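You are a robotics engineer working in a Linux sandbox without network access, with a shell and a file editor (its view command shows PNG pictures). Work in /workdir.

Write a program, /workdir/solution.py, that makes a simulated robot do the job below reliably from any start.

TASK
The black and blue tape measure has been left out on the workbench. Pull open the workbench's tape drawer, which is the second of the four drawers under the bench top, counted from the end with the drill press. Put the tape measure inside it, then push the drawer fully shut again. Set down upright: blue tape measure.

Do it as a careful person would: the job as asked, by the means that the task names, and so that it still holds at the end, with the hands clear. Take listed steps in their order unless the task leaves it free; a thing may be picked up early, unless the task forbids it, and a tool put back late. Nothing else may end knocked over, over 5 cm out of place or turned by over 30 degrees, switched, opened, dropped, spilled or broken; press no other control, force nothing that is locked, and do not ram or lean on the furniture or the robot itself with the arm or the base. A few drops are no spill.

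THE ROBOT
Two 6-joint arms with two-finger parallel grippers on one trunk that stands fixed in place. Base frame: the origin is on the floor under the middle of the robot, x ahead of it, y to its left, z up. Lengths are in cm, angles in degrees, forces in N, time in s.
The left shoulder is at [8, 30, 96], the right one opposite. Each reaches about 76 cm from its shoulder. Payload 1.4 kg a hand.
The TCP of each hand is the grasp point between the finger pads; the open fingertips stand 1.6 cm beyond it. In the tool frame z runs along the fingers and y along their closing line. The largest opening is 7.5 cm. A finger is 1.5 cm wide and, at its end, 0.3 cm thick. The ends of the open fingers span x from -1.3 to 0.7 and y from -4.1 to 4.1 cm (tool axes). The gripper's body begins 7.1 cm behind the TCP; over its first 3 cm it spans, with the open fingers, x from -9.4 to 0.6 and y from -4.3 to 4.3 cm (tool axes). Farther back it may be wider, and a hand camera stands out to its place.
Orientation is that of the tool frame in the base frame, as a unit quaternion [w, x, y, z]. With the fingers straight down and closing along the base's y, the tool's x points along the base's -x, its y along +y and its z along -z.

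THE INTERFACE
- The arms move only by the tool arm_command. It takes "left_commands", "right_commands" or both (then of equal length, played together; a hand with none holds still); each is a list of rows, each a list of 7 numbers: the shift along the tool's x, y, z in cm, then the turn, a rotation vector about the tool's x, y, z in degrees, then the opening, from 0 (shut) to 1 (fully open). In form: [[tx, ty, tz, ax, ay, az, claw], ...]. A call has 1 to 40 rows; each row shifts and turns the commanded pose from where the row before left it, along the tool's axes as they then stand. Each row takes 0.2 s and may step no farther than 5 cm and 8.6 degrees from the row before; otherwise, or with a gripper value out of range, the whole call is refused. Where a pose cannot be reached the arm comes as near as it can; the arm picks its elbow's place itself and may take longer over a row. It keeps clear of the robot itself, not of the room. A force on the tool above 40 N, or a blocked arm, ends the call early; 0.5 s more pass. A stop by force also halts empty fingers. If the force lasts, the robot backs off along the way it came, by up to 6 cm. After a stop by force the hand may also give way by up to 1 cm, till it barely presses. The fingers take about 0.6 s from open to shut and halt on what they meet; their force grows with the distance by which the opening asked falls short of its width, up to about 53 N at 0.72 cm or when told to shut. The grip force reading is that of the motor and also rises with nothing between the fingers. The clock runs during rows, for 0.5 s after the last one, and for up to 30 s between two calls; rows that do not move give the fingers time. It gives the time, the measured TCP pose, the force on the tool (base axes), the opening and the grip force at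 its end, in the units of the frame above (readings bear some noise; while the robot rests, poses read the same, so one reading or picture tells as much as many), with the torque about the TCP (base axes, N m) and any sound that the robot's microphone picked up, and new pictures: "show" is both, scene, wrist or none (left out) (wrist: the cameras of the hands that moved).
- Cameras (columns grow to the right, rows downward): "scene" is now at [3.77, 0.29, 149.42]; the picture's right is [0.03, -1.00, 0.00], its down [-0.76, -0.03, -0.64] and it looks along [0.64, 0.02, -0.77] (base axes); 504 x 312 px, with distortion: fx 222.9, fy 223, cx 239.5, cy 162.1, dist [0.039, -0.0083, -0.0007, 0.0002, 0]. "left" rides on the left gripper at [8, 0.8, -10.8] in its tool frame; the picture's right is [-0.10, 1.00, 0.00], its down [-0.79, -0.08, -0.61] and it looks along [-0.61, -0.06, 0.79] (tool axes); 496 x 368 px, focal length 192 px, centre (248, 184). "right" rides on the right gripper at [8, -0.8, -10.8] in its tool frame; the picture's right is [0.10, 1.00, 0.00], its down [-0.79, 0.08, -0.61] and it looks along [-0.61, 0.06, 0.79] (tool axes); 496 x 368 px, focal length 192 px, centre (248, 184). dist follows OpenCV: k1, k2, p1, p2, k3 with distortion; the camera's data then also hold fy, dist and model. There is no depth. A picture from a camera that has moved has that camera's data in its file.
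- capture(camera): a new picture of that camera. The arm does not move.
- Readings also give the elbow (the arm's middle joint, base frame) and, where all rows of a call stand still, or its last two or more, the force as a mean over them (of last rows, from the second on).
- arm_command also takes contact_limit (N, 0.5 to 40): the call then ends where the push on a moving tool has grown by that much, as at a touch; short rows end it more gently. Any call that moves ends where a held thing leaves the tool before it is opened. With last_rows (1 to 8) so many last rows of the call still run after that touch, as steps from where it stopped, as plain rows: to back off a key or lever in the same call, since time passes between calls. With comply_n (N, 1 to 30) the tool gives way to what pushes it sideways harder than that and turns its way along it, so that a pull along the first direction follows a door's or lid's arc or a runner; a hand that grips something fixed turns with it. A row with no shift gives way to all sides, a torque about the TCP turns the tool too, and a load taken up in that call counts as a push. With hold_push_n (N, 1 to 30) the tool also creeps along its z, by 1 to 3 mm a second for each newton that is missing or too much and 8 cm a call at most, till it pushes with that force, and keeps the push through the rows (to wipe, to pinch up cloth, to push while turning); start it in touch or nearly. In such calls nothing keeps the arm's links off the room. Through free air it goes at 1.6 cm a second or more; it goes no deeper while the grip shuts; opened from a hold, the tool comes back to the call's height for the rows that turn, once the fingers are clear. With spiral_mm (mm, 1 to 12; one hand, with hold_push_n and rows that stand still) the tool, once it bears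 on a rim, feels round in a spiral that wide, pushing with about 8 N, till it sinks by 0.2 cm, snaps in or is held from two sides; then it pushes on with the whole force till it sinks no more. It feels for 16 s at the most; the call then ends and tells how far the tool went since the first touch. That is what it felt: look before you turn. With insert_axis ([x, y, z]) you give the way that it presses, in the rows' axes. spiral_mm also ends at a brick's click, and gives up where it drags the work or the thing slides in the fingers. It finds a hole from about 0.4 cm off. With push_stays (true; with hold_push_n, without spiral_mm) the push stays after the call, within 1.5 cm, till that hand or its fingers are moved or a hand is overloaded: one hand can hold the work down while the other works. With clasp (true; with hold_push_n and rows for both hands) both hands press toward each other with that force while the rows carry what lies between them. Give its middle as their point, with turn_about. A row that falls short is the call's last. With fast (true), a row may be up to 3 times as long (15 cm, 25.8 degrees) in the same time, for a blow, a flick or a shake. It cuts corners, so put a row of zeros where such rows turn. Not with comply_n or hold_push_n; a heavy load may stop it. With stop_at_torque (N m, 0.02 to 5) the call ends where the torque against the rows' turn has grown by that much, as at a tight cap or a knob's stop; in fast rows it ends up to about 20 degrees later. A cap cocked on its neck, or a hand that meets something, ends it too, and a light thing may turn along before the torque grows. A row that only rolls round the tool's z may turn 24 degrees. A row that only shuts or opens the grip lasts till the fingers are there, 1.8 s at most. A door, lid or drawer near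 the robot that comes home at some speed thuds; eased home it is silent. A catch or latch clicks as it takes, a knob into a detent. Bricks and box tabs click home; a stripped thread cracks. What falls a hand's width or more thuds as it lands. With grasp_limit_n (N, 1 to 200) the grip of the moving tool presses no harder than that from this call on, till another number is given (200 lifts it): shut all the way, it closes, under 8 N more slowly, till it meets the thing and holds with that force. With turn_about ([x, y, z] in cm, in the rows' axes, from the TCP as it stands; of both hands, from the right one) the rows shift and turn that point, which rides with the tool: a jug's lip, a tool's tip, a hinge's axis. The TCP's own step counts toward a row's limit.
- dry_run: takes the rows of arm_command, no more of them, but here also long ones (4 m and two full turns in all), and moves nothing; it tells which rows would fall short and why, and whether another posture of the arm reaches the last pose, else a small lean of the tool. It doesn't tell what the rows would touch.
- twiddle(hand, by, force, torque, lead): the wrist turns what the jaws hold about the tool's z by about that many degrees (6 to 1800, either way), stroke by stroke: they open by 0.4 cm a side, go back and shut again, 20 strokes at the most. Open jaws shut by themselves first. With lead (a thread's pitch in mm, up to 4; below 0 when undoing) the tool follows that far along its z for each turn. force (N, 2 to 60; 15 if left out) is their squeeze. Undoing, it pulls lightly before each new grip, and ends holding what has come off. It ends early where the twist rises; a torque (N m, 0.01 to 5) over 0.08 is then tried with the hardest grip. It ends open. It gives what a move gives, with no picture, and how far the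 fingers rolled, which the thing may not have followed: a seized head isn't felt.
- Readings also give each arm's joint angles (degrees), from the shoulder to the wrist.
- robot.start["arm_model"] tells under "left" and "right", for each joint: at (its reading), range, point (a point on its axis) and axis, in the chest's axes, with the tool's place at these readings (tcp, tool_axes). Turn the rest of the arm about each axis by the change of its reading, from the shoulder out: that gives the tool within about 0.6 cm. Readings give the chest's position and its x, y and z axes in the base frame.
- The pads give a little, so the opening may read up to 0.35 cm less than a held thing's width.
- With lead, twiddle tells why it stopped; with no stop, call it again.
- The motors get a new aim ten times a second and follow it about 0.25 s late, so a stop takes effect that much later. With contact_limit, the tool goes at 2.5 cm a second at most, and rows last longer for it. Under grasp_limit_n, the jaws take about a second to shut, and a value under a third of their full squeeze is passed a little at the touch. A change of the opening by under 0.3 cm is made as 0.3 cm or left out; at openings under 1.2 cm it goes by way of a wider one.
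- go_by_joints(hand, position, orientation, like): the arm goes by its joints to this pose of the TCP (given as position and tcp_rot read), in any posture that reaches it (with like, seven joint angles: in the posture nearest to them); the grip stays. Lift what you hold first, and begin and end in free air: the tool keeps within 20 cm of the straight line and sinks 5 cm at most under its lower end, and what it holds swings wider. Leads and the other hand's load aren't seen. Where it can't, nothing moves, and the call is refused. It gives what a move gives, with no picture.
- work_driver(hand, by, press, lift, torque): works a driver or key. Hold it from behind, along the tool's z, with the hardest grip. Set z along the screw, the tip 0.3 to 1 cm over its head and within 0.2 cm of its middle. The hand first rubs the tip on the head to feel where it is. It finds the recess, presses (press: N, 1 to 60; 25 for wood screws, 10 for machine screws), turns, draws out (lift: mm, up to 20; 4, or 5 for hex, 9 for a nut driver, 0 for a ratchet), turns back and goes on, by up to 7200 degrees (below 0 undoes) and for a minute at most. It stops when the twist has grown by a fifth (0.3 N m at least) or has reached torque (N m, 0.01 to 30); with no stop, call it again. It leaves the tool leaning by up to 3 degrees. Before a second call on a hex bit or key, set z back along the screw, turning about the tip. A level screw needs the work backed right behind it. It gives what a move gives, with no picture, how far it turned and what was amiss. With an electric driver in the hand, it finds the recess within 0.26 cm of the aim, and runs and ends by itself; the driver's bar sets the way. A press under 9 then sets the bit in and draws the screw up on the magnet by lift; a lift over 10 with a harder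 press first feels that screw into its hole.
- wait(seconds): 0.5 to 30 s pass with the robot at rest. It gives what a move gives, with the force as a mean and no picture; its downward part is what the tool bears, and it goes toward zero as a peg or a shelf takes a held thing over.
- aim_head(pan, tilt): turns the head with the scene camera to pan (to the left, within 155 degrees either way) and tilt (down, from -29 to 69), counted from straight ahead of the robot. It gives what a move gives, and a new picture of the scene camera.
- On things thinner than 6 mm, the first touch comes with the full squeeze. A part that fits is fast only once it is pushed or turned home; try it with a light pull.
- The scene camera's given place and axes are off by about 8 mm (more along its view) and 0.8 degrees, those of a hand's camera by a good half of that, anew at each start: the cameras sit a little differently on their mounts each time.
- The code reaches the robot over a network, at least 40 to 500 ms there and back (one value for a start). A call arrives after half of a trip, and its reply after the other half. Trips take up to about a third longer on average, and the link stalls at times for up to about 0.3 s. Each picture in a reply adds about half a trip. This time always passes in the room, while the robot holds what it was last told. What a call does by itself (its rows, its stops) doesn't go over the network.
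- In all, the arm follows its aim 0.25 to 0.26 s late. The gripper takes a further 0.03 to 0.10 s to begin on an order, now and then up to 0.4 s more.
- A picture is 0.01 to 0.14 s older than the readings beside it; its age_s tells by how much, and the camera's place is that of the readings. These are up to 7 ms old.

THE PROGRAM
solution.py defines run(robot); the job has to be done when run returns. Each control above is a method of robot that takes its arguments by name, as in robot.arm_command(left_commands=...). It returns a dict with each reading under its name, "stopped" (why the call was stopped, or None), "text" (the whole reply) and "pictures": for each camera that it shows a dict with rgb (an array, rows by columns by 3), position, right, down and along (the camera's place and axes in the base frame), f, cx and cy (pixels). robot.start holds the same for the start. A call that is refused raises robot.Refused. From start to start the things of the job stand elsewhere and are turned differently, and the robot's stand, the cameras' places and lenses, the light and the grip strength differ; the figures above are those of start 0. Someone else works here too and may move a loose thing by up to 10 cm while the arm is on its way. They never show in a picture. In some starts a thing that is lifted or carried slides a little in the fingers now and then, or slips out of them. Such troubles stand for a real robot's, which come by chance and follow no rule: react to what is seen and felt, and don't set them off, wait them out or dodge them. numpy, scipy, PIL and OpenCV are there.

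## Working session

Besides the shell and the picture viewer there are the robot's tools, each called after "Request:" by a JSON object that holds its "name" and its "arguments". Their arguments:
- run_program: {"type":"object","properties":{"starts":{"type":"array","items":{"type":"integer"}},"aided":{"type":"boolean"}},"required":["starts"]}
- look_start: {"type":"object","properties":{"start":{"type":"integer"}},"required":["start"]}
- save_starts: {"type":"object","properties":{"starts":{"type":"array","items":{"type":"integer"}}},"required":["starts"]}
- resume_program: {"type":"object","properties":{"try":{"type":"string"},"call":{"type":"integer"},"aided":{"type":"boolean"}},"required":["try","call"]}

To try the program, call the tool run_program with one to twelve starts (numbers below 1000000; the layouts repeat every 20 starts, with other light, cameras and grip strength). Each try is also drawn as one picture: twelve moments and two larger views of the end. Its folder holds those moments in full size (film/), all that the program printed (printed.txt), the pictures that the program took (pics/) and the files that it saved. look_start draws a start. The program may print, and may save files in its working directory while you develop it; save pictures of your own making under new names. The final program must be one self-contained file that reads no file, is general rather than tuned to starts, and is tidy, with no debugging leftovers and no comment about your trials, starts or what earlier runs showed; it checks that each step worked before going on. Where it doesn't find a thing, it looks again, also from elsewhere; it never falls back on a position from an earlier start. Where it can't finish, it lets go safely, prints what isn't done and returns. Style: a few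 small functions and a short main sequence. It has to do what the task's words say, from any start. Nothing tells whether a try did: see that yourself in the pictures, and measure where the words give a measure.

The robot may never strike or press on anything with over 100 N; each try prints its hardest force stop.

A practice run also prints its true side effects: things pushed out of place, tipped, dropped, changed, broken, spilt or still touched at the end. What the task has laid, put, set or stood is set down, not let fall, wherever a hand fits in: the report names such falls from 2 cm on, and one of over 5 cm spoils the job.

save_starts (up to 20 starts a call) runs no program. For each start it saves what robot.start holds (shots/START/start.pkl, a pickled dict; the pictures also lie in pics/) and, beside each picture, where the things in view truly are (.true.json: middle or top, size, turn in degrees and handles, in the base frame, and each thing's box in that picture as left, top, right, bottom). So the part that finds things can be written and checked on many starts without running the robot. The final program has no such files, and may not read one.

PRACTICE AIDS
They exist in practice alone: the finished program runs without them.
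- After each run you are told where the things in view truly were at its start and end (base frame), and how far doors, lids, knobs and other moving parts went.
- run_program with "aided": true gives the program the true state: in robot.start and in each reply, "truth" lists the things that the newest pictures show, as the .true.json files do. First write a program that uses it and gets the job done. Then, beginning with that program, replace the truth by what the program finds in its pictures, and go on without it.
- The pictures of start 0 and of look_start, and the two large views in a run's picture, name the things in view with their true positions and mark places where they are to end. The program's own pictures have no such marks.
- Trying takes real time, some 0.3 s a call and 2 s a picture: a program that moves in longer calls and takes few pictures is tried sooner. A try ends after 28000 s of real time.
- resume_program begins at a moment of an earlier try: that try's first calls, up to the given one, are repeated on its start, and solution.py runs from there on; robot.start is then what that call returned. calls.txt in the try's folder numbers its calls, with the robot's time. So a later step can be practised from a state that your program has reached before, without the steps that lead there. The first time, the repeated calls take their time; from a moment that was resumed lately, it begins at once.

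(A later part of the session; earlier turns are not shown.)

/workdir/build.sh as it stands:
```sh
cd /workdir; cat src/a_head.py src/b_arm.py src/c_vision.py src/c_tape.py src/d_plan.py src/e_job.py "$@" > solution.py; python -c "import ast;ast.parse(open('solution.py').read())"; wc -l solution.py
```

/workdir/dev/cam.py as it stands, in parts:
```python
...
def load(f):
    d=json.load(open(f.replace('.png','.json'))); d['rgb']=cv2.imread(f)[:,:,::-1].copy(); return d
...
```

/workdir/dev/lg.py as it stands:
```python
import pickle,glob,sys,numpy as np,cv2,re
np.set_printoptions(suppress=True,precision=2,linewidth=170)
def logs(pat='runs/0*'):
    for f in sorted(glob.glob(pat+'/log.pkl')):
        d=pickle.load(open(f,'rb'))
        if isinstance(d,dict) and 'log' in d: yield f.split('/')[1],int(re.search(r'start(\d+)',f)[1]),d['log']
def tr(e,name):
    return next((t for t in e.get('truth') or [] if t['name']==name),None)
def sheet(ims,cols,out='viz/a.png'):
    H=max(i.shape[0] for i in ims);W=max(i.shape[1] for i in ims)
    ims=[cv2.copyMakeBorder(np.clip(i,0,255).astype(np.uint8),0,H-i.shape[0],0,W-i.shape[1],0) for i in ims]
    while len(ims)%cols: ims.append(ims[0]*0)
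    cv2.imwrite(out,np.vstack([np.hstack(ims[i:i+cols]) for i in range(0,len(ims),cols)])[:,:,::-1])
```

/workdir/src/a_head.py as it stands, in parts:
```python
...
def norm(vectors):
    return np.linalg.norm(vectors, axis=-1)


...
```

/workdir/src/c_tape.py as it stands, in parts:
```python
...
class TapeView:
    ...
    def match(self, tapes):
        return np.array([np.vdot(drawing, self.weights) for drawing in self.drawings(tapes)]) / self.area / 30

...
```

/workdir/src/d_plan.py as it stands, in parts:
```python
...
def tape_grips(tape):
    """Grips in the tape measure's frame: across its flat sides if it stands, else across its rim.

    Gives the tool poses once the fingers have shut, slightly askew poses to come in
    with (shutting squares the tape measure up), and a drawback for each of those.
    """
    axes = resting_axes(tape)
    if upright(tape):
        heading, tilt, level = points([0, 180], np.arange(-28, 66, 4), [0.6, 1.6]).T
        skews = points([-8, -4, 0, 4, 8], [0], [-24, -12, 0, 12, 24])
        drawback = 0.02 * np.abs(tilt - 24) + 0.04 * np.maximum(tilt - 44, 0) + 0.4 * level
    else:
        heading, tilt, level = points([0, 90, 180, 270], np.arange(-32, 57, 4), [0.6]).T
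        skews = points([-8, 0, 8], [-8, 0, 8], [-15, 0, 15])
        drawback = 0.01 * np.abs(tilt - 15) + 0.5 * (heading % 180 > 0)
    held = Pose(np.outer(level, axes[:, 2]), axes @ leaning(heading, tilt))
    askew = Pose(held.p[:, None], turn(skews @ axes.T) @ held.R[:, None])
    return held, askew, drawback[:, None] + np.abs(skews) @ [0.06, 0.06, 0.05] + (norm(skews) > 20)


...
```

```bash
cd /workdir; cat src/c_tape.py; cat runs/028_start18/printed.txt | head -60
```

```text
# ---------------------------------------------------------------- finding the tape measure

def tape_parts():
    """The tape measure's convex parts: corners, the plane each stands out of, and (solid, blue, mottled) shares."""
    def arc(radius, first, last, count):
        return radius * yawed(np.linspace(first, last, count))[:, :2, 0] + TAPE_AXLE

    def prism(outline, *sides):
        return np.array([(x, y, z) for x, z in outline for y in sides])

    case = np.vstack([arc(3.32, 0, 180, 13), [(-3.6, -2.75), (-3.0, -3.35), (3.2, -3.35), (3.2, -2.0)]])
    disc, button = arc(2.62, 0, 340, 18), np.vstack([arc(3.32, 39, 69, 2), arc(3.62, 43, 65, 2)])
    label, clip = (points([-x, x], [-z, z]) + TAPE_AXLE for x, z in ((1.9, 1.15), (0.9, 2.5)))
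    return [(prism(case, -1.35, 1.35), (0, 0, 0), 0.0, (1, 0, 0)),
            (prism(disc, -1.35, -1.62), (0, -1, 0), 1.35, (1, 1, 0)),
            (prism(disc, 1.35, 1.62), (0, 1, 0), 1.35, (1, 1, 0)),
            (prism(button, -0.65, 0.65), (0.59, 0, 0.81), 2.7, (1, 1, 0)),
            (prism(label, -1.62), (0, -1, 0), 1.62, (0, 0, 1)),
            (prism(clip, 1.62, 1.75), (0, 1, 0), 1.62, (0, 0, 1))]


def tape_colours(camera):
    """Per pixel, from -1 to 1: whether it is black or blue rather than wood, and whether it is blue."""
    light = camera.light
    blue = np.tanh((9 - 0.17 * light - camera.red) / (3 + 0.05 * light))
    solid = np.min([np.tanh((20 + 0.4 * light - camera.red) / (6 + 0.1 * light)),
                    np.tanh((8 + 0.1 * light - camera.green) / 4),
                    np.maximum(np.tanh((135 - light) / 25), blue)], axis=0)
    return np.stack([solid, np.minimum(blue, solid)], axis=-1) * camera.free[..., None]


class TapeView:
    """The part of a picture round a place, for comparing drawings of the tape measure with it."""

    def __init__(self, camera, place, width=16.0, pixels=128):
        self.camera, self.parts, self.size, self.area = camera, tape_parts(), (pixels, pixels), (pixels / width) ** 2
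        self.zoom = pixels / width * max(camera.pose.inner(place)[2], 5.0) / camera.focal[0]
        self.corner = camera.project(place) - pixels / 2 / self.zoom
        warp = np.column_stack([np.eye(2), -self.corner]) * self.zoom
        self.colours = cv2.warpAffine(tape_colours(camera), warp, self.size)
        solid, blue = np.moveaxis(self.colours, -1, 0)
        self.weights = np.stack([solid, 0.8 * blue, 0.3 * solid + 0.7 * (solid != 0)], axis=-1)

    def drawings(self, tapes):
        outlines = [np.int32((self.camera.project(tapes.outer(part[0])) - self.corner) * self.zoom * 16)
                    for part in self.parts]
        for i, eye in enumerate((tapes.inverse() @ self.camera.pose).p):
            drawing = np.zeros_like(self.weights)
            depth = [k if eye @ normal > offset else -k for k, (_, normal, offset, _) in enumerate(self.parts)]
            for k in np.argsort(depth):
                cv2.fillConvexPoly(drawing, cv2.convexHull(outlines[k][i]), self.parts[k][3], cv2.LINE_4, 4)
            yield drawing

    def match(self, tapes):
        return np.array([np.vdot(drawing, self.weights) for drawing in self.drawings(tapes)]) / self.area / 30

    def evidence(self, tape):
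        """How clearly the drawing's area shows solid, its blue parts blue and its surroundings wooden."""
        body, blue, _ = np.moveaxis(next(self.drawings(tape[None])), -1, 0)
        filled = np.float32(blurred(body, 2.0) > 0.1)
        ring = np.float32(blurred(filled, 4.0) > 0.05) - filled
        solid, colour = np.moveaxis(self.colours, -1, 0)
        return sum(np.vdot(mask, image) / (np.vdot(mask, image != 0) + self.area)
                   for mask, image in ((body, solid), (blue, colour / 2), (ring, -solid)))


def tape_blobs(camera, room):
    """Places on the bench top and in the open drawer that show a black and blue blob, with their ground."""
    colours, blobs = tape_colours(camera), []
    for ground, u, d in ((TOP_Z, (-48, 50), (EDGE_D - 1, 36)),
                         (FLOOR_Z, (-INNER_HALF, INNER_HALF), (INNER_D - room.pulled, INNER_D + 3))):
        places = room.bench.outer(grid(np.arange(u[0] - 8, u[1] + 8, 0.5), np.arange(d[0] - 8, d[1] + 8, 0.5), [ground + 2.5]))
        solid, blue = np.moveaxis(camera.sample(colours + 1, places[:, :, 0]) / 2, -1, 0)
        tint = np.clip(blurred(blue, 4.0) / 0.2, 0.3, 1)
        blob = (blurred(solid, 4.0) - blurred(solid, 10.0)) * tint
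        peaks = (blob == cv2.dilate(blob, np.ones((15, 15))))[16:-16, 16:-16] & (blob[16:-16, 16:-16] > 0.05)
        blobs += [(blob[i, j], places[i, j, 0], ground) for i, j in np.argwhere(peaks) + 16]
    return [blob[1:] for blob in sorted(blobs, key=lambda blob: -blob[0])[:3]]


def fit_tape(camera, place, ground, near):
    """The evidence for a tape measure resting about there, and its pose; a `near` camera tells its distance."""
    view = TapeView(camera, place, 20.0, 104)
    axes = (yawed(np.arange(0, 360, 20.0)) @ turn(TAPE_RESTS)[:, None]).reshape(-1, 3, 3)
    ray = (place - camera.pose.p) / min((place - camera.pose.p)[2], -1.0)
    poses = Pose(place + np.outer(ground + height(axes) - place[2], ray), axes)
    moves = np.vstack([points([-1, 0, 1], [-1, 0, 1], [0]), np.outer([-1.5, 1.5] * near, ray)])

    def score(tapes):
        return view.match(tapes) - ((tapes.p[:, 2] - height(tapes.R) - ground) / 15) ** 2

    for reach, share in ((1.8, 1.0), (1.0, 0.5), (0.6, 0.5), (0.3, 0.5)):
        tried = poses[:, None].shifted(reach * moves)
        values = np.array([score(tried[i]) for i in range(len(tried.p))])
        keep = np.argsort(-values.max(axis=1))[:int(len(values) * share)]
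        poses = tried[keep, values.argmax(axis=1)[keep]]
    spread = [0.4, 0.4, 0.6 * near, 2.5 * near, 2.5 * near, 7]
    fits = [refine(score, poses[i], spread, 12, [np.inf] * 3 + [45, 45, np.inf]) for i in range(5)]
    tape = max(fits, key=lambda fit: fit[0] + 0.06 * upright(fit[1]))[1]
    return view.evidence(tape), tape


def find_tape(camera, room, near=False):
    """The tape measure's pose on the bench top or in the open drawer, or None."""
    fits = [fit_tape(camera, place, ground, near) for place, ground in tape_blobs(camera, room)]
    evidence, tape = max(fits, key=lambda fit: fit[0], default=(0, None))
    return tape if evidence > TAPE_OK else None


def track_tape(camera, tape):
    """The tape measure's pose refined in a close picture, or None if it is no longer there."""
    view = TapeView(camera, tape.p)
    tape = refine(view.match, tape, [0.6] * 3 + [2, 2, 4], 18, [12] * 3 + [35, 35, 60])[1]
    return tape if view.evidence(tape) > TAPE_OK else None


def loose_things(camera, room, tape):
    """Footprints and tops of all else on the bench top and in the drawer that is not their wood."""
    camera.hide(cv2.convexHull(camera.project(tape.outer(tape_parts()[0][0]))), 3)
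    tones = np.stack([camera.green / np.maximum(camera.red, 5), -0.4 * camera.warmth], axis=-1)
    things = []
    for ground, u, d in ((TOP_Z, (-45, 48), (EDGE_D + 2, 37)),
                         (FLOOR_Z, (-INNER_HALF, INNER_HALF), (INNER_D - room.pulled, INNER_D))):
        places = grid(np.arange(*u, 0.6), np.arange(*d, 0.6), [ground + 0.6, ground + 1.6])
        seen = camera.sample(tones, room.bench.outer(places))
        odd = (seen - np.percentile(seen, 40, axis=0)).max(axis=-1) > 0.042      # each plank has its own colour
        odd &= camera.sample(camera.free, room.bench.outer(places)) > 0.5
        covered = cv2.morphologyEx(np.uint8(odd.all(axis=-1)), cv2.MORPH_OPEN, np.ones((3, 3))) > 0
        things.append((cKDTree(places[covered][:, 0, :2]), ground + LOOSE_HEIGHT))
    return things
DRAWER 27.0
S [50.5,-32.4,93.3] +z y-53 b[15.4,9.,93.3]
  true [51.5, -31.8, 93.3] -48.0 1
P right 15.4 tilt16 goal [40.5,-17.2,78.8] +z y-16 b[12.,-8.8,78.8]
F 1.66 [51.9,-31.7,94.4] +z y-48
T 2.01 [-0.2,0.,-0.]
T 2.03 [-0.3,0.,-0.2]
grip 3.16
TIPPED 89 True
S [50.3,-22.7,77.] +y y105 b[8.8,2.,77.]
  true [51.3, -22.6, 77.0] 102.0 90
F 2.05 [51.6,-21.4,77.6] +y y101
forced; looking again
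S [50.3,-22.8,77.] +y y106 b[8.9,2.1,77.]
  true [51.3, -22.6, 77.0] 102.0 90
F 2.04 [51.7,-21.5,77.4] +y y103
DRAG right tilt30 shift b [1.1,-10.1,0.]
F 1.99 [51.4,-21.4,77.4] +y y100
lower lead 1.5 z 79.9 F [-3.1,0.2,7.2]
S [44.,-17.4,77.] +y y114 b[9.7,-6.2,77.]
  true [44.9, -17.5, 77.0] 113.0 90
F 1.96 [45.1,-16.3,77.7] +y y111
P right 11.0 tilt12 goal [55.2,-28.,93.3] +z y44 b[9.,9.2,93.3]
F 1.84 [45.,-16.4,77.3] +y y112
T 1.66 [-0.2,-0.2,0.1]
T 1.74 [-0.1,-0.2,-0.2]
grip 7.34
right arm stopped: stopped in row 3 (right hand): the held thing left the tool; the commanded pose is now the measured one
down [41.9,-17.9,90.]
the tape measure slipped out of the fingers; looking again
S [42.6,-18.6,77.] +y y101 b[11.5,-6.3,77.]
  true [43.6, -18.6, 77.0] 103.0 90
F 1.97 [44.,-17.6,77.4] +y y102
P right 10.9 tilt12 goal [53.1,-30.1,93.3] +z y44 b[12.,9.2,93.3]
F 1.93 [43.8,-17.5,77.1] +y y102
T 1.68 [-0.2,-0.4,0.2]
right arm stopped: stopped in row 4 (right hand): the arm was blocked (hand on something outside); the commanded pose is now the measured one
the hand met something on its way to the tape measure; looking again
S [42.6,-18.6,77.] +y y102 b[11.5,-6.3,77.]
  true [43.6, -18.6, 77.0] 103.0 90
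F 1.97 [43.8,-17.6,77.5] +y y103
P right 10.9 tilt12 goal [53.1,-30.1,93.3] +z y44 b[12.,9.2,93.3]
F 1.90 [43.8,-17.5,77.3] +y y102
T 1.70 [-0.2,-0.2,0.]
right arm stopped: stopped in row 3 (right hand): the arm was blocked (hand on something outside); the commanded pose is now the measured one
the hand met something on its way to the tape measure; looking again
S [42.6,-18.6,77.] +y y104 b[11.5,-6.3,77.]
  true [43.6, -18.6, 77.0] 103.0 90
F 1.98 [43.9,-17.5,77.4] +y y102
P right 10.9 tilt12 goal [53.1,-30.1,93.3] +z y44 b[12.,9.2,93.3]
F 1.92 [43.8,-17.5,77.1] +y y102
T 1.67 [-0.2,-0.3,0.3]
T 1.73 [0.1,-0.2,-0.2]
a fingertip landed on the tape measure; looking again
S [42.6,-18.6,77.] +y y103 b[11.5,-6.3,77.]
  true [43.6, -18.6, 77.0] 103.0 90
F 1.97 [43.9,-17.5,77.4] +y y102
P right 10.9 tilt12 goal [53.1,-30.1,93.3] +z y44 b[12.,9.2,93.3]
F 1.94 [43.8,-17.5,77.2] +y y103
T 1.71 [-0.2,-0.4,0.2]
```

View /workdir/runs/028_start7/film.png

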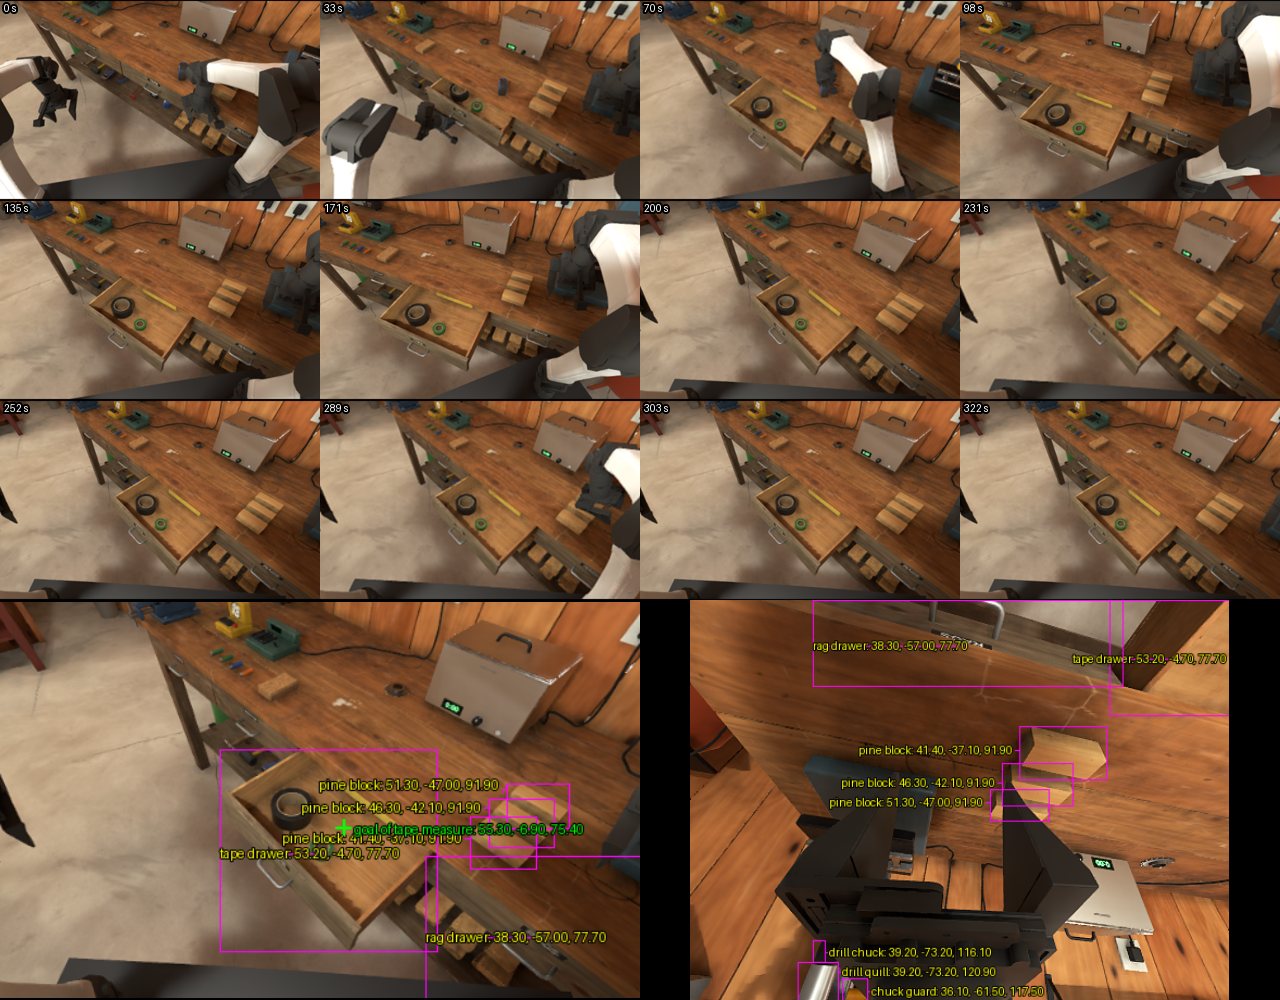

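```bash
cd /workdir; cat dev/calls.py; cat dev/hv.py | head -40; python - <<'E'
import pickle,numpy as np
d=pickle.load(open('runs/028_start18/log.pkl','rb'))
for i,c in enumerate(d['calls']):
    if 'take_tape' in c['by'] or 'carry' in c['by']:
        s=c['side']; print(i,c['by'][-4:],len(c['rows']),c[s+'_position'],c[s+'_contact_force'],c[s+'_opening'],c[s+'_joint angles'],(c['stopped'] or '')[:60])
E
```

```text
import sys; sys.path.insert(0,'dev')
from lg import *
from scipy.spatial.transform import Rotation
C=pickle.load(open(sys.argv[1]+'/log.pkl','rb'))['calls']; pat=sys.argv[2]
for i,c in enumerate(C):
    by=[b for b in c['by'] if b not in('send','g','follow','<lambda>')]
    if re.search(pat,' '.join(by)):
        s=c['side']; w,x,y,z=c[s+'_tcp_rot']; R=Rotation.from_quat([x,y,z,w]).as_matrix(); rows=np.array(c['rows'])
        print(i,by[-1],s[0],'cmd',(R@rows[:,:3].sum(0)).round(1),'p',np.array(c[s+'_position']).round(1),'z',R[:,2],'F',np.array(c.get(s+'_mean force',c[s+'_contact_force'])).round(),c[s+'_opening'],'STOP' if c['stopped'] else '',np.array(c[s+'_joint angles']).round() if len(sys.argv)>3 else '')
exec(open('dev/base.py').read())
ims=[]
for r in sys.argv[1:]:
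    r,*k=r.split(':'); E=[e for e in pickle.load(open(r+'/log.pkl','rb'))['log'] if e.get('est') is not None]
    for e in ([E[int(i)] for i in k[0].split(',')] if k else E):
        T=Pose(*e['est']); c=cam_of(e); f=-1 if e['tag']=='hand' else 1; V=TapeView(c,T.p,16,190)
        ims+=[show(c,e['pic']['rgb'],T,190)[::f,::f],np.dstack([V.colours[...,0]*127+128,V.colours[...,0]*60+60,V.colours[...,1]*127+128])[::f,::f]]
sheet(ims,8)
19 ['take_tape', 'go', 'follow', 'send'] 3 [50.85, -30.7, 100.98] [-4.9, 2.2, -2.8] 5.98 [-1.1, 29.6, 0.0, 60.4, 70.4, 100.4, 46.7] 
20 ['take_tape', 'go', 'follow', 'send'] 1 [50.54, -30.65, 100.81] [-6.7, 0.3, -3.5] 5.98 [-1.2, 30.5, 0.0, 59.2, 72.1, 99.9, 46.0] 
21 ['take_tape', 'go', 'follow', 'send'] 2 [51.13, -30.94, 97.48] [-10.5, 0.7, -4.5] 5.98 [-1.6, 35.2, 0.0, 58.8, 71.6, 99.7, 45.5] 
22 ['take_tape', 'go', 'follow', 'send'] 1 [50.71, -31.34, 96.01] [3.8, 0.3, -0.3] 5.98 [-1.4, 35.2, 0.0, 62.2, 69.9, 101.7, 47.2] 
23 ['take_tape', 'go', 'follow', 'send'] 2 [50.82, -31.1, 97.49] [3.5, 0.0, 0.0] 5.98 [-0.9, 32.7, 0.0, 63.0, 69.0, 102.6, 48.1] 
24 ['take_tape', 'go', 'follow', 'send'] 1 [50.79, -31.06, 97.45] [5.5, -0.4, 1.7] 5.98 [-0.7, 32.8, 0.0, 63.0, 69.0, 102.9, 48.1] 
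25 ['take_tape', 'go', 'follow', 'send'] 1 [50.73, -31.07, 97.38] [-8.6, -0.8, -4.1] 5.98 [-0.7, 32.8, 0.0, 63.0, 69.2, 102.8, 48.1] 
26 ['take_tape', 'go', 'follow', 'send'] 5 [51.36, -31.55, 95.41] [-8.7, 0.2, -2.0] 5.98 [-1.4, 33.8, 0.0, 66.1, 64.8, 102.6, 47.5] 
27 ['take_tape', 'grip', 'follow', 'send'] 3 [51.38, -31.54, 95.43] [-1.6, 0.4, 2.1] 3.16 [-1.4, 33.8, 0.0, 66.1, 64.8, 102.5, 47.5] 
28 ['move_tape', 'carry', 'follow', 'send'] 4 [50.84, -32.16, 95.66] [8.1, 0.4, 1.8] 3.16 [-2.6, 35.6, 0.0, 62.3, 69.7, 101.8, 49.1] 
29 ['carry', 'go', 'follow', 'send'] 17 [41.46, -19.7, 98.87] [5.8, 3.5, -2.8] 3.16 [39.2, -6.0, 0.0, 144.2, -20.8, 133.8, -68.0] 
30 ['carry', 'go', 'follow', 'send'] 6 [42.91, -19.04, 90.59] [-1.7, -0.3, 2.0] 3.16 [38.6, 19.1, 0.0, 151.5, -60.4, 133.3, -70.5] 
31 ['carry', 'go', 'follow', 'send'] 1 [42.48, -19.36, 89.96] [-1.7, -1.6, 2.6] 3.16 [38.6, 20.1, 0.0, 152.6, -61.7, 133.4, -70.6] 
32 ['carry', 'grip', 'follow', 'send'] 3 [42.56, -19.53, 90.44] [-1.1, 0.1, -0.8] 7.45 [38.6, 20.2, 0.0, 152.6, -63.4, 134.4, -71.4] 
33 ['carry', 'go', 'follow', 'send'] 2 [39.12, -18.97, 91.84] [4.0, 3.7, -5.2] 7.45 [44.7, 13.5, 0.0, 157.3, -60.6, 140.6, -68.7] 
62 ['take_tape', 'go', 'follow', 'send'] 2 [46.4, -15.2, 85.27] [-10.2, -4.2, -1.0] 7.48 [23.4, 52.0, 0.0, 59.2, 70.2, 95.0, -13.6] 
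63 ['take_tape', 'go', 'follow', 'send'] 2 [45.67, -16.1, 82.37] [-6.2, -2.2, 0.3] 7.48 [22.3, 57.9, 0.0, 56.1, 73.2, 93.9, -14.2] 
64 ['take_tape', 'go', 'follow', 'send'] 1 [45.49, -16.18, 82.16] [-12.2, -5.4, 0.1] 7.48 [22.3, 58.5, 0.0, 55.7, 73.8, 93.9, -14.4] 
65 ['take_tape', 'go', 'follow', 'send'] 8 [44.56, -16.82, 77.79] [-6.9, -2.5, 2.1] 7.48 [22.1, 63.4, 0.0, 57.6, 70.7, 94.1, -14.5] 
66 ['take_tape', 'grip', 'follow', 'send'] 3 [44.61, -16.85, 77.81] [2.9, 1.6, 1.2] 7.34 [22.0, 63.5, 0.0, 57.4, 70.8, 94.0, -14.6] 
67 ['carry', 'carry', 'follow', 'send'] 9 [43.42, -17.11, 84.05] [9.0, 3.9, -4.2] 7.34 [22.1, 50.5, 0.0, 66.1, 71.1, 93.7, -13.6] 
68 ['carry', 'carry', 'follow', 'send'] 25 [41.95, -17.87, 90.03] [-1.5, -0.5, -0.6] 0.0 [22.1, 39.1, 0.0, 71.2, 73.5, 94.3, -13.4] stopped in row 3 (right hand): the held thing left the tool;
78 ['take_tape', 'go', 'follow', 'send'] 3 [45.63, -16.72, 85.17] [-9.7, -2.4, -1.9] 7.51 [20.7, 49.7, 0.0, 63.4, 69.0, 93.4, -7.2] 
79 ['take_tape', 'go', 'follow', 'send'] 1 [45.52, -16.57, 85.17] [-11.3, -3.7, 0.8] 7.48 [20.5, 50.0, 0.0, 63.0, 69.5, 92.7, -6.2] 
80 ['take_tape', 'go', 'follow', 'send'] 2 [45.47, -16.59, 85.17] [-5.4, -0.2, 10.2] 7.48 [20.7, 52.2, 0.0, 59.4, 72.7, 93.4, -5.4] 
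81 ['take_tape', 'go', 'follow', 'send'] 4 [45.52, -16.92, 85.31] [0.8, 1.0, 1.4] 7.51 [21.1, 52.4, 0.0, 58.9, 73.5, 95.7, -4.8] stopped in row 4 (right hand): the arm was blocked (hand on 
90 ['take_tape', 'go', 'follow', 'send'] 2 [45.58, -16.55, 85.57] [-10.2, -3.8, -0.2] 7.51 [20.8, 49.8, 0.0, 62.4, 70.1, 93.1, -7.1] 
91 ['take_tape', 'go', 'follow', 'send'] 1 [45.59, -16.6, 85.24] [3.5, 2.4, 2.0] 7.48 [20.5, 50.1, 0.0, 62.6, 69.8, 92.9, -6.3] 
92 ['take_tape', 'go', 'follow', 'send'] 1 [45.58, -16.61, 85.23] [8.0, 3.5, 2.5] 7.51 [20.5, 49.8, 0.0, 63.1, 69.3, 92.8, -6.4] 
93 ['take_tape', 'go', 'follow', 'send'] 1 [45.51, -16.59, 85.2] [-3.5, -0.7, 0.8] 7.51 [20.4, 49.8, 0.0, 63.2, 69.4, 92.6, -6.3] 
94 ['take_tape', 'go', 'follow', 'send'] 2 [45.43, -16.66, 85.08] [-6.8, -0.9, 10.2] 7.48 [20.6, 51.4, 0.0, 61.0, 71.5, 93.4, -5.7] 
95 ['take_tape', 'go', 'follow', 'send'] 3 [45.62, -16.89, 85.31] [1.4, 0.9, 1.2] 7.51 [20.9, 51.9, 0.0, 59.6, 72.6, 95.2, -5.3] stopped in row 3 (right hand): the arm was blocked (hand on 
104 ['take_tape', 'go', 'follow', 'send'] 2 [45.1, -16.78, 85.13] [-11.7, -4.3, -0.3] 7.51 [20.6, 49.9, 0.0, 63.4, 70.1, 92.9, -7.3] 
105 ['take_tape', 'go', 'follow', 'send'] 2 [44.14, -17.16, 82.45] [-13.0, -2.7, 0.4] 7.48 [20.1, 55.1, 0.0, 61.5, 72.2, 91.8, -6.6] 
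106 ['take_tape', 'go', 'follow', 'send'] 1 [44.15, -17.16, 82.42] [-9.7, -0.3, -0.2] 7.48 [20.0, 55.2, 0.0, 61.4, 72.3, 91.8, -6.4] 
107 ['take_tape', 'go', 'follow', 'send'] 1 [44.15, -17.18, 82.46] [-9.0, -0.1, 2.5] 7.48 [20.0, 55.6, 0.0, 60.7, 72.9, 91.8, -6.4] 
108 ['take_tape', 'go', 'follow', 'send'] 1 [44.27, -17.16, 82.43] [-1.0, 2.9, 3.1] 7.45 [19.9, 55.6, 0.0, 60.7, 72.7, 91.7, -6.3] 
109 ['take_tape', 'go', 'follow', 'send'] 1 [44.33, -17.2, 82.28] [-2.3, 4.7, 4.3] 7.45 [19.9, 55.6, 0.0, 60.9, 72.3, 91.8, -6.2] 
110 ['take_tape', 'go', 'follow', 'send'] 1 [44.23, -17.38, 81.7] [-0.8, 4.8, 2.7] 7.45 [20.0, 55.5, 0.0, 62.5, 70.7, 92.5, -6.0] 
111 ['take_tape', 'go', 'follow', 'send'] 1 [44.2, -17.4, 81.76] [0.7, 6.0, 1.3] 7.45 [20.0, 55.4, 0.0, 62.5, 70.8, 92.5, -6.0] 
112 ['take_tape', 'go', 'follow', 'send'] 1 [44.13, -17.52, 81.87] [-6.7, 2.8, -1.0] 7.45 [19.9, 55.6, 0.0, 62.1, 71.6, 92.5, -6.6] 
113 ['take_tape', 'go', 'follow', 'send'] 8 [44.61, -18.54, 80.03] [-4.4, 2.2, 8.3] 7.48 [18.3, 57.8, 0.0, 62.3, 69.4, 92.8, -6.0] 
123 ['take_tape', 'go', 'follow', 'send'] 3 [45.86, -16.43, 85.31] [-1.2, 0.4, 0.7] 7.51 [20.6, 50.5, 0.0, 61.5, 70.0, 92.4, -8.1] 
124 ['take_tape', 'go', 'follow', 'send'] 1 [45.78, -16.41, 85.31] [1.0, 0.3, 2.3] 7.51 [20.4, 50.9, 0.0, 60.9, 70.8, 91.9, -7.6] 
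125 ['take_tape', 'go', 'follow', 'send'] 1 [45.82, -16.44, 85.15] [2.1, 3.0, 2.7] 7.48 [20.3, 50.1, 0.0, 62.7, 69.0, 91.8, -7.7] 
126 ['take_tape', 'go', 'follow', 'send'] 1 [45.82, -16.46, 85.15] [9.5, 5.5, 4.3] 7.48 [20.3, 49.9, 0.0, 62.9, 68.8, 91.9, -7.6] 
127 ['take_tape', 'go', 'follow', 'send'] 2 [45.69, -16.5, 85.1] [-0.3, 4.1, 11.1] 7.48 [20.3, 51.4, 0.0, 60.7, 71.1, 91.8, -7.3] 
128 ['take_tape', 'go', 'follow', 'send'] 4 [46.29, -16.51, 85.07] [1.2, 0.6, 3.3] 7.51 [21.1, 51.5, 0.0, 60.6, 69.9, 94.9, -6.4] stopped in row 4 (right hand): the arm was blocked (hand on 
137 ['take_tape', 'go', 'follow', 'send'] 2 [45.19, -16.8, 85.4] [-8.5, -3.3, -0.7] 7.51 [20.6, 48.9, 0.0, 64.4, 69.3, 92.9, -7.3] 
138 ['take_tape', 'go', 'follow', 'send'] 2 [44.11, -17.2, 82.48] [-8.4, -1.6, -0.1] 7.51 [20.1, 55.0, 0.0, 61.7, 72.2, 92.0, -6.5] 
139 ['take_tape', 'go', 'follow', 'send'] 1 [44.13, -17.23, 82.46] [-7.8, -1.2, 1.5] 7.48 [20.1, 55.0, 0.0, 61.6, 72.2, 92.1, -6.5] 
140 ['take_tape', 'go', 'follow', 'send'] 1 [44.22, -17.19, 82.4] [0.5, 3.1, 3.5] 7.48 [20.1, 55.1, 0.0, 61.5, 72.1, 92.2, -6.1] 
141 ['take_tape', 'go', 'follow', 'send'] 1 [44.07, -17.37, 82.08] [-0.5, 3.4, 2.8] 7.48 [20.1, 55.2, 0.0, 62.3, 71.5, 92.5, -6.2] 
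142 ['take_tape', 'go', 'follow', 'send'] 1 [44.06, -17.4, 82.04] [5.9, 4.7, 2.1] 7.48 [20.1, 55.1, 0.0, 62.5, 71.3, 92.9, -5.9] 
143 ['take_tape', 'go', 'follow', 'send'] 1 [44.01, -17.5, 81.89] [2.9, 4.6, 1.1] 7.48 [20.1, 55.1, 0.0, 63.0, 71.0, 93.1, -6.0] 
144 ['take_tape', 'go', 'follow', 'send'] 8 [44.4, -18.44, 80.06] [-0.2, 1.7, 9.0] 7.51 [18.8, 56.0, 0.0, 65.3, 67.1, 93.3, -6.2] 
154 ['take_tape', 'go', 'follow', 'send'] 2 [44.83, -16.9, 85.19] [-11.6, -3.5, -0.4] 7.51 [20.3, 50.4, 0.0, 62.6, 71.6, 91.9, -7.9] 
155 ['take_tape', 'go', 'follow', 'send'] 2 [44.29, -17.27, 82.21] [-3.4, -0.5, 0.2] 7.51 [20.1, 56.0, 0.0, 60.6, 72.7, 92.1, -8.3] 
156 ['take_tape', 'go', 'follow', 'send'] 1 [44.12, -17.51, 82.03] [2.4, 1.9, 0.2] 7.51 [20.1, 56.0, 0.0, 61.2, 72.5, 92.6, -8.3] 
157 ['take_tape', 'go', 'follow', 'send'] 1 [43.7, -17.92, 81.65] [-3.2, -0.6, -1.4] 7.51 [20.0, 55.2, 0.0, 63.7, 71.2, 93.0, -8.8] 
158 ['take_tape', 'go', 'follow', 'send'] 1 [43.89, -17.7, 82.37] [-1.9, 0.5, -2.6] 7.51 [20.2, 54.8, 0.0, 62.5, 72.2, 92.9, -8.8] 
159 ['take_tape', 'go', 'follow', 'send'] 1 [43.99, -17.74, 82.38] [-2.1, -0.3, -1.7] 7.48 [20.0, 54.8, 0.0, 62.5, 72.1, 92.8, -8.8] 
160 ['take_tape', 'go', 'follow', 'send'] 8 [44.26, -17.9, 78.93] [-3.1, -0.8, 0.3] 7.51 [19.7, 57.1, 0.0, 66.1, 65.5, 92.9, -9.0] 
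161 ['take_tape', 'go', 'follow', 'send'] 3 [43.55, -18.11, 77.85] [-6.3, -2.8, 2.2] 7.51 [19.8, 58.8, 0.0, 66.2, 65.9, 92.9, -8.9] 
162 ['take_tape', 'grip', 'follow', 'send'] 3 [43.54, -18.16, 77.83] [1.2, 0.1, 1.5] 7.28 [19.7, 59.0, 0.0, 65.8, 66.2, 92.9, -8.9] 
163 ['carry', 'carry', 'follow', 'send'] 9 [41.88, -18.62, 84.08] [6.6, 2.7, -3.2] 7.28 [19.8, 47.7, 0.0, 71.6, 70.1, 92.8, -8.0] 
164 ['carry', 'carry', 'follow', 'send'] 25 [39.39, -19.33, 93.56] [-1.0, -0.9, -1.8] 0.0 [20.2, 30.7, 0.0, 76.4, 75.9, 93.4, -7.3] stopped in row 5 (right hand): the held thing left the tool;
173 ['take_tape', 'go', 'follow', 'send'] 2 [42.55, -17.13, 85.2] [-9.0, -3.7, -0.9] 7.51 [22.7, 47.8, 0.0, 68.4, 71.7, 93.9, -14.6] 
174 ['take_tape', 'go', 'follow', 'send'] 1 [42.29, -17.21, 85.04] [-3.7, -0.7, -0.2] 7.51 [22.5, 48.1, 0.0, 68.4, 72.2, 93.3, -14.7] 
175 ['take_tape', 'go', 'follow', 'send'] 2 [41.6, -17.77, 82.47] [-0.2, 1.0, 2.3] 7.51 [22.3, 49.3, 0.0, 72.8, 68.1, 93.4, -15.7] 
176 ['take_tape', 'go', 'follow', 'send'] 1 [41.17, -18.08, 82.03] [1.9, 1.1, 0.5] 7.51 [22.4, 49.6, 0.0, 73.8, 67.8, 94.1, -15.7] 
177 ['take_tape', 'go', 'follow', 'send'] 1 [41.22, -18.1, 81.91] [1.1, 1.1, 1.1] 7.51 [22.5, 49.6, 0.0, 74.1, 67.3, 94.4, -15.7] 
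178 ['take_tape', 'go', 'follow', 'send'] 1 [41.25, -18.02, 81.88] [-4.2, -2.0, -0.3] 7.51 [22.6, 49.6, 0.0, 74.1, 67.2, 94.4, -15.7] 
179 ['take_tape', 'go', 'follow', 'send'] 1 [41.28, -18.05, 81.93] [-2.8, -0.1, -0.6] 7.51 [22.5, 49.5, 0.0, 74.0, 67.3, 94.4, -15.7] 
180 ['take_tape', 'go', 'follow', 'send'] 8 [41.22, -18.31, 78.68] [-0.2, 0.6, 1.6] 7.51 [22.4, 50.5, 0.0, 79.7, 58.8, 94.9, -15.8] 
181 ['take_tape', 'go', 'follow', 'send'] 2 [40.83, -18.71, 77.69] [-3.2, 0.0, 2.2] 7.51 [22.2, 51.6, 0.0, 80.5, 58.0, 94.9, -16.3] 
182 ['take_tape', 'grip', 'follow', 'send'] 3 [40.82, -18.71, 77.65] [-1.9, 0.3, 2.5] 7.14 [22.2, 51.6, 0.0, 80.5, 58.0, 95.0, -16.4] 
183 ['carry', 'carry', 'follow', 'send'] 9 [39.75, -18.88, 83.86] [1.0, 0.5, -5.4] 7.14 [21.7, 45.8, 0.0, 76.7, 70.0, 93.1, -16.5] 
184 ['carry', 'carry', 'follow', 'send'] 26 [49.83, -31.55, 95.5] [0.3, 0.4, 0.4] 7.14 [13.5, 10.7, 0.0, 120.1, -2.7, 142.0, 29.5] 
185 ['carry', 'carry', 'follow', 'send'] 2 [50.29, -31.9, 96.49] [-3.5, -1.1, -5.5] 7.14 [13.4, 10.7, 0.0, 119.1, -3.3, 143.5, 29.8] 
197 ['take_tape', 'go', 'follow', 'send'] 3 [51.29, -33.51, 101.13] [-9.3, 0.2, -4.4] 5.98 [-5.1, 30.3, 0.0, 59.2, 70.9, 76.3, -52.5] 
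198 ['take_tape', 'go', 'follow', 'send'] 1 [51.13, -33.61, 100.89] [0.4, -0.8, -0.1] 5.98 [-4.9, 30.3, 0.0, 59.7, 70.8, 77.4, -51.6] 
199 ['take_tape', 'go', 'follow', 'send'] 2 [51.17, -33.3, 97.72] [-11.7, 2.1, -4.7] 5.98 [-4.9, 37.7, 0.0, 54.1, 76.1, 76.3, -52.0] 
200 ['take_tape', 'go', 'follow', 'send'] 1 [51.49, -33.06, 97.41] [-8.2, 0.8, -2.4] 5.98 [-4.9, 38.6, 0.0, 53.4, 76.0, 75.4, -52.4] 
201 ['take_tape', 'go', 'follow', 'send'] 1 [51.53, -33.17, 96.49] [5.6, -0.7, 1.3] 5.98 [-5.0, 38.5, 0.0, 55.5, 74.3, 75.2, -53.3] 
202 ['take_tape', 'go', 'follow', 'send'] 1 [51.37, -33.16, 96.87] [7.6, -0.2, 2.5] 5.98 [-5.2, 36.3, 0.0, 58.5, 72.2, 74.8, -53.4] 
203 ['take_tape', 'go', 'follow', 'send'] 1 [51.36, -33.15, 96.9] [1.9, 0.0, -1.6] 5.98 [-5.1, 36.2, 0.0, 58.5, 72.2, 74.9, -53.4] 
204 ['take_tape', 'go', 'follow', 'send'] 1 [51.35, -33.17, 97.09] [-0.9, -0.1, -2.3] 5.98 [-5.2, 36.2, 0.0, 58.1, 72.6, 74.9, -53.4] 
205 ['take_tape', 'go', 'follow', 'send'] 5 [51.85, -32.83, 95.94] [-2.3, -1.2, -0.7] 5.98 [-4.6, 40.6, 0.0, 53.3, 75.4, 75.2, -52.5] 
206 ['take_tape', 'go', 'follow', 'send'] 3 [51.8, -32.64, 94.85] [-9.3, 0.0, -2.2] 5.98 [-4.4, 41.8, 0.0, 53.7, 75.1, 75.2, -52.5] 
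207 ['take_tape', 'grip', 'follow', 'send'] 3 [51.83, -32.64, 94.77] [-7.2, 0.3, 0.1] 3.2 [-4.3, 42.0, 0.0, 53.5, 75.3, 75.4, -52.5] 
208 ['carry', 'carry', 'follow', 'send'] 5 [49.66, -32.32, 95.57] [-3.2, -0.5, -6.9] 3.2 [-3.5, 37.0, 0.0, 60.0, 74.5, 77.5, -49.6] 
209 ['carry', 'carry', 'follow', 'send'] 21 [39.17, -18.72, 90.27] [0.7, 0.0, -0.8] 3.2 [19.0, 13.2, 0.0, 107.0, 43.7, 84.0, -24.8] 
210 ['carry', 'carry', 'follow', 'send'] 5 [39.39, -18.57, 83.54] [0.2, 0.0, 0.4] 3.2 [18.9, 20.5, 0.0, 113.9, 30.7, 83.8, -24.5] 
```

```bash
cd /workdir; python - <<'E'
import glob,re
for f in sorted(glob.glob('runs/0[12]*/printed.txt')):
    L=open(f).read().splitlines(); out=[]
    for i,l in enumerate(L):
        if re.match(r'grip [0-9]',l):
            nxt=' '.join(L[i+1:i+3]); w=l.split()[1]
            out.append(w+('!' if 'left the tool' in nxt or 'slipped' in nxt else 'T' if 'TIPPED' in nxt else ''))
        elif 'fingertip landed' in l: out.append('land')
        elif 'missed the tape' in l: out.append('miss')
        elif 'met something' in l: out.append('met')
    if any(o[0] in '67' or '!' in o for o in out): print(f.split('/')[1],out)
E
```

```text
015_start9 ['3.20!', '3.17']
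018_start18 ['3.16T', '7.14', '3.16']
023_start39 ['3.18!', '7.17']
023_start41 ['3.18!']
025_start1 ['3.19!', 'miss', 'miss', 'miss', 'miss', 'miss', 'miss', 'miss', 'miss', 'miss']
025_start6 ['3.16T', '7.18!', '7.18']
026_start1 ['3.22!', 'miss']
028_start1 ['3.19T', '6.61', 'miss', '7.39!', '7.28', '3.19!', '3.16']
028_start10 ['3.19T', '7.31', '7.10', '3.16']
028_start15 ['3.19T', 'land', 'land', '6.99', '7.14', '3.19']
028_start18 ['3.16T', '7.34!', 'met', 'met', 'land', 'met', 'land', '7.28!', '7.14', '3.20']
028_start3 ['3.18T', 'land', '7.14', '3.18']
```

```bash
cd /workdir; cat > dev/t42.py <<'E'
import pickle,numpy as np,glob,sys
from scipy.spatial.transform import Rotation
np.set_printoptions(precision=1,suppress=True)
for f in sorted(sum([glob.glob(p+'/log.pkl') for p in sys.argv[1:]],[])):
    d=pickle.load(open(f,'rb')); H=[e for e in d['log'] if e['tag']=='hand' and e.get('est') is not None]
    C=d.get('calls',[])
    for i,c in enumerate(C):
        s=c['side']
        if 'take_tape' in c['by'] and 'grip' in c['by'] and c[s+'_opening']>6 and c['rows'][0][6]==0:
            w,x,y,z=c[s+'_tcp_rot']; R=Rotation.from_quat([x,y,z,w]).as_matrix(); p=np.array(c[s+'_position'])
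            P=[np.array(k[k['side']+'_position']) for k in C[max(0,i-14):i]]
            e=[e for e in H if e['cam']==s and any(np.linalg.norm(e['tool'][0]-q)<1e-3 for q in P)]
            if not e: continue
            e=e[-1]; tp,tR=e['est']
            lost=any('left the tool' in (k['stopped'] or '') for k in C[i:i+4])
            print(f.split('/')[1],i,c[s+'_opening'],'LOST' if lost else 'ok  ','y in tape (deg)',np.degrees(np.arcsin(tR.T@R[:,1])),'z in tape',(tR.T@R[:,2]).round(2),'tcp in tape',tR.T@(p-tp))
E
python dev/t42.py 'runs/028*' 'runs/025*' 'runs/023_start39' 'runs/018*'
```

```text
018_start18 48 7.14 ok   y in tape (deg) [-89.7  -0.2  -0.1] z in tape [-0.   1.  -0.2] tcp in tape [-0.3 -0.4 -0.2]
023_start39 47 7.17 ok   y in tape (deg) [-74.8   0.6 -15.1] z in tape [ 0.1  0.8 -0.5] tcp in tape [ 0.3 -1.3  0.2]
025_start1 45 7.36 ok   y in tape (deg) [-75.1  -0.6 -14.9] z in tape [ 0.2 -0.8 -0.6] tcp in tape [-0.2  0.6  0.5]
025_start1 61 7.45 ok   y in tape (deg) [-74.7  -0.5 -15.3] z in tape [ 0.2 -0.8 -0.6] tcp in tape [-0.2  1.7 -0.4]
025_start1 78 7.42 ok   y in tape (deg) [-75.4  -0.7 -14.5] z in tape [ 0.2 -0.8 -0.6] tcp in tape [-0.3  1.4 -0.4]
025_start1 95 7.42 ok   y in tape (deg) [-75.1  -1.  -14.8] z in tape [ 0.2 -0.8 -0.6] tcp in tape [-0.3  1.2  0. ]
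025_start1 112 7.42 ok   y in tape (deg) [-75.   -0.3 -15. ] z in tape [ 0.2 -0.8 -0.6] tcp in tape [-0.1  0.9  0.1]
025_start1 128 7.45 ok   y in tape (deg) [-75.   -0.3 -15. ] z in tape [ 0.2 -0.8 -0.6] tcp in tape [-0.2  1.5 -0.3]
025_start1 145 7.42 ok   y in tape (deg) [-75.2  -0.6 -14.7] z in tape [ 0.2 -0.8 -0.6] tcp in tape [-0.3  0.6  0.1]
025_start1 165 7.45 ok   y in tape (deg) [-75.   -0.1 -15. ] z in tape [ 0.2 -0.8 -0.6] tcp in tape [-0.3  1.7 -0.3]
025_start1 182 7.42 ok   y in tape (deg) [-75.2  -0.6 -14.8] z in tape [ 0.2 -0.8 -0.6] tcp in tape [-0.2  0.8  0.2]
025_start6 52 7.18 LOST y in tape (deg) [-89.9  -0.1   0.1] z in tape [ 0.  -0.9 -0.3] tcp in tape [-0.1  1.1 -0.1]
025_start6 72 7.18 ok   y in tape (deg) [-89.7   0.3  -0. ] z in tape [-0.  -1.  -0.3] tcp in tape [-0.   1.3 -0.2]
028_start1 62 6.61 ok   y in tape (deg) [ -0.2   0.5 -89.5] z in tape [-0.4  0.9  0. ] tcp in tape [ 0.  -0.9  0.1]
028_start1 102 7.39 LOST y in tape (deg) [ 74.9   2.9 -14.8] z in tape [-0.2  0.6 -0.7] tcp in tape [-0.7 -2.6 -0.6]
028_start1 120 7.28 ok   y in tape (deg) [-75.3  -1.1 -14.7] z in tape [ 0.1  0.9 -0.5] tcp in tape [-0.3 -1.5  0.1]
028_start10 62 7.31 ok   y in tape (deg) [ 75.2  -0.  -14.8] z in tape [ 0.  -1.   0.1] tcp in tape [-0.1 -0.4 -0.2]
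028_start10 88 7.1 ok   y in tape (deg) [89.7  0.2  0.2] z in tape [ 0.  -0.9 -0.5] tcp in tape [-0.1  0.4 -0. ]
028_start15 145 6.99 ok   y in tape (deg) [15.3  8.4 72.5] z in tape [-0.4 -0.9  0.2] tcp in tape [ 0.5  0.8 -0.1]
028_start15 165 7.14 ok   y in tape (deg) [89.6 -0.2  0.3] z in tape [ 0.  -0.9 -0.5] tcp in tape [-0.   0.6 -0.1]
028_start18 66 7.34 LOST y in tape (deg) [ 75.1  -1.1 -14.8] z in tape [-0.1 -1.  -0.2] tcp in tape [-0.   0.7 -0.2]
028_start18 162 7.28 LOST y in tape (deg) [ 75.   -1.1 -14.9] z in tape [-0.1 -1.  -0.2] tcp in tape [-0.1  0.5  0.2]
028_start18 182 7.14 ok   y in tape (deg) [89.4 -0.5 -0.4] z in tape [-0.  -1.  -0.2] tcp in tape [-0.1  0.5  0. ]
028_start3 98 7.14 ok   y in tape (deg) [-89.9  -0.1  -0.1] z in tape [-0.   1.  -0.2] tcp in tape [-0.1 -0.8  0.2]
```

```bash
cd /workdir; cat dev/t41.py; echo ------; cat dev/t37.py; nproc
```

```text
exec(open('dev/base.py').read())
from multiprocessing import Pool
A={s:L for n,s,L in old()}
def one(s):
    rng=np.random.default_rng(s); arms,room,T0=setup(s,A[s]); res=[]
    h=plan_handle(arms,Room(room.bench)); dl=room.pulled-min(h.pull,PULL); room.pulled-=dl; room.loose=[room.loose[0],(cKDTree(room.loose[1][0].data+[0,dl]),room.loose[1][1])]
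    for d in (7,5,3,1,-2):
        ok=[0,0]
        for u in (6,9,12,15,17):
            T=room.bench@Pose([u,d,FLOOR_Z+1.6],yawed(rng.uniform(0,360))@turn([rng.choice([-90,90]),0,0]))
            p=plan_drag(arms,room,T)
            if not p: continue
            ok[0]+=1; T=T.shifted(p[2])
            try:
                for it in range(4):
                    plan=plan_move(arms,room,T); T=plan.way[-1]@plan.grip.inverse()
                    if upright(T) and T.p[2]<85: ok[1]+=1; break
            except Trouble: pass
        res.append('d%d:%d/%d'%(d,*ok))
    return s,*res
for r in Pool(2).map(one,list(map(int,sys.argv[1:]))): print(*r)
------
exec(open('dev/base.py').read())
from multiprocessing import Pool
A={s:L for n,s,L in old()}
def one(s):
    rng=np.random.default_rng(s); arms,room,T0=setup(s,A[s]); res=[]
    for d in (2,0,-2,-4,-6,-10):
        ok=0
        for k in range(10):
            for _ in range(50):
                u=rng.uniform(5,17)
                if min(t.query([u,d])[0] for t,_ in room.loose)>3.8: break
            T=room.bench@Pose([u,d,FLOOR_Z+1.6],yawed(rng.uniform(0,360))@turn([rng.choice([-90,90]),0,0]))
            try:
                for it in range(4):
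                    plan=plan_move(arms,room,T); T=plan.way[-1]@plan.grip.inverse()
                    if upright(T) and T.p[2]<85: ok+=1; break
            except Trouble: pass
        res.append(ok)
    return s,res
for r in Pool(2).map(one,list(map(int,sys.argv[1:]))): print(r)
2
```

```bash
cd /workdir; cat dev/base.py | head -30; sh build.sh; time python dev/t37.py 0 1 3 15 18 13; sed -i 's/skews = points(\[-8, 0, 8\], \[-8, 0, 8\], \[-15, 0, 15\])/skews = points([-8, 0, 8], [-8, 0, 8], [-6, 0, 6])/' src/d_plan.py; sh build.sh;  time python dev/t37.py 0 1 3 15 18 13
```

```text
exec(open('dev/env.py').read())
def truebench(L):
    for e in L:
        d=tr(e,'tape drawer')
        if d and 'handles' in d: h=np.array(d['handles'][0]); h[2]=0; return Pose(h,yawed(bearing(np.array(d['axis']))+90))
def desc(T):
    k=np.argmax(np.abs(T.R[2])); return '%s%s'%('+' if T.R[2,k]>0 else '-','xyz'[k])
class R0:
    def __init__(s,S): s.start=S
def setup(s,L):
    arms=[Arm(R0(startof(s)),k) for k in('left','right')]
    e=[e for e in L if e['tag']=='survey'][0]; B=truebench(L); c=Camera([e for e in L if e['tag']=='aim'][0]['pic'])
    Bs=refine(lambda B: drawers_seen(c,B), B, [1.2,1.2,0,0,0,1],16)[1]; room=Room(Bs,e['pulled']); c=Camera(e['pic'])
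    T=find_tape(c,room); room.loose=loose_things(c,room,T); room.bench=B
    return arms,room,B@Bs.inverse()@T
def tell(room,plan):
    G=plan.way[-1]@plan.grip.inverse(); 
    return '%s %.1f goal %s %s tilt %.0f'%(plan.arm.side[0],plan.score,room.bench.inner(G.p).round(),desc(G),np.degrees(np.arccos(-plan.way.R[-1,2,2])))
def show(c,rgb,T,n=128):
    V=TapeView(c,T.p,16,n); im=cv2.warpAffine(255*(rgb/255)**.7*(.6+.4*c.free[...,None]),np.column_stack([np.eye(2),-V.corner])*V.zoom,V.size)
    d=next(V.drawings(T[None])).sum(-1); im[(d!=np.roll(d,1,0))|(d!=np.roll(d,1,1))]=0,255,0; return im
def cam_of(e):
    c=Camera(e['pic'])
    if e['tag']=='hand': tool=Pose(*e['tool']); c.pose=c.pose.shifted(tool.R@e['mount']); c.hide(c.project(tool.outer(finger_outline(e['gap']))),2)
    return c
def old(): return list(logs('runs/009*'))+list(logs('runs/010*'))
1267 solution.py
1267 solution.pymultiprocessing.pool.RemoteTraceback: 
"""
Traceback (most recent call last):
  File "/workdir/dev/t37.py", line 5, in one
    rng=np.random.default_rng(s); arms,room,T0=setup(s,A[s]); res=[]
                                                       ~^^^
KeyError: 1
"""

The above exception was the direct cause of the following exception:

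Traceback (most recent call last):
  File "/workdir/dev/t37.py", line 20, in <module>
    for r in Pool(2).map(one,list(map(int,sys.argv[1:]))): print(r)
             ~~~~~~~~~~~^^^^^^^^^^^^^^^^^^^^^^^^^^^^^^^^^
KeyError: 1

real	2m13.837s
user	4m3.309s
sys	0m7.284s
multiprocessing.pool.RemoteTraceback: 
"""
Traceback (most recent call last):
  File "/workdir/dev/t37.py", line 5, in one
    rng=np.random.default_rng(s); arms,room,T0=setup(s,A[s]); res=[]
                                                       ~^^^
KeyError: 1
"""

The above exception was the direct cause of the following exception:

Traceback (most recent call last):
  File "/workdir/dev/t37.py", line 20, in <module>
    for r in Pool(2).map(one,list(map(int,sys.argv[1:]))): print(r)
             ~~~~~~~~~~~^^^^^^^^^^^^^^^^^^^^^^^^^^^^^^^^^
KeyError: 1

real	2m11.740s
user	3m59.342s
sys	0m6.983s
```

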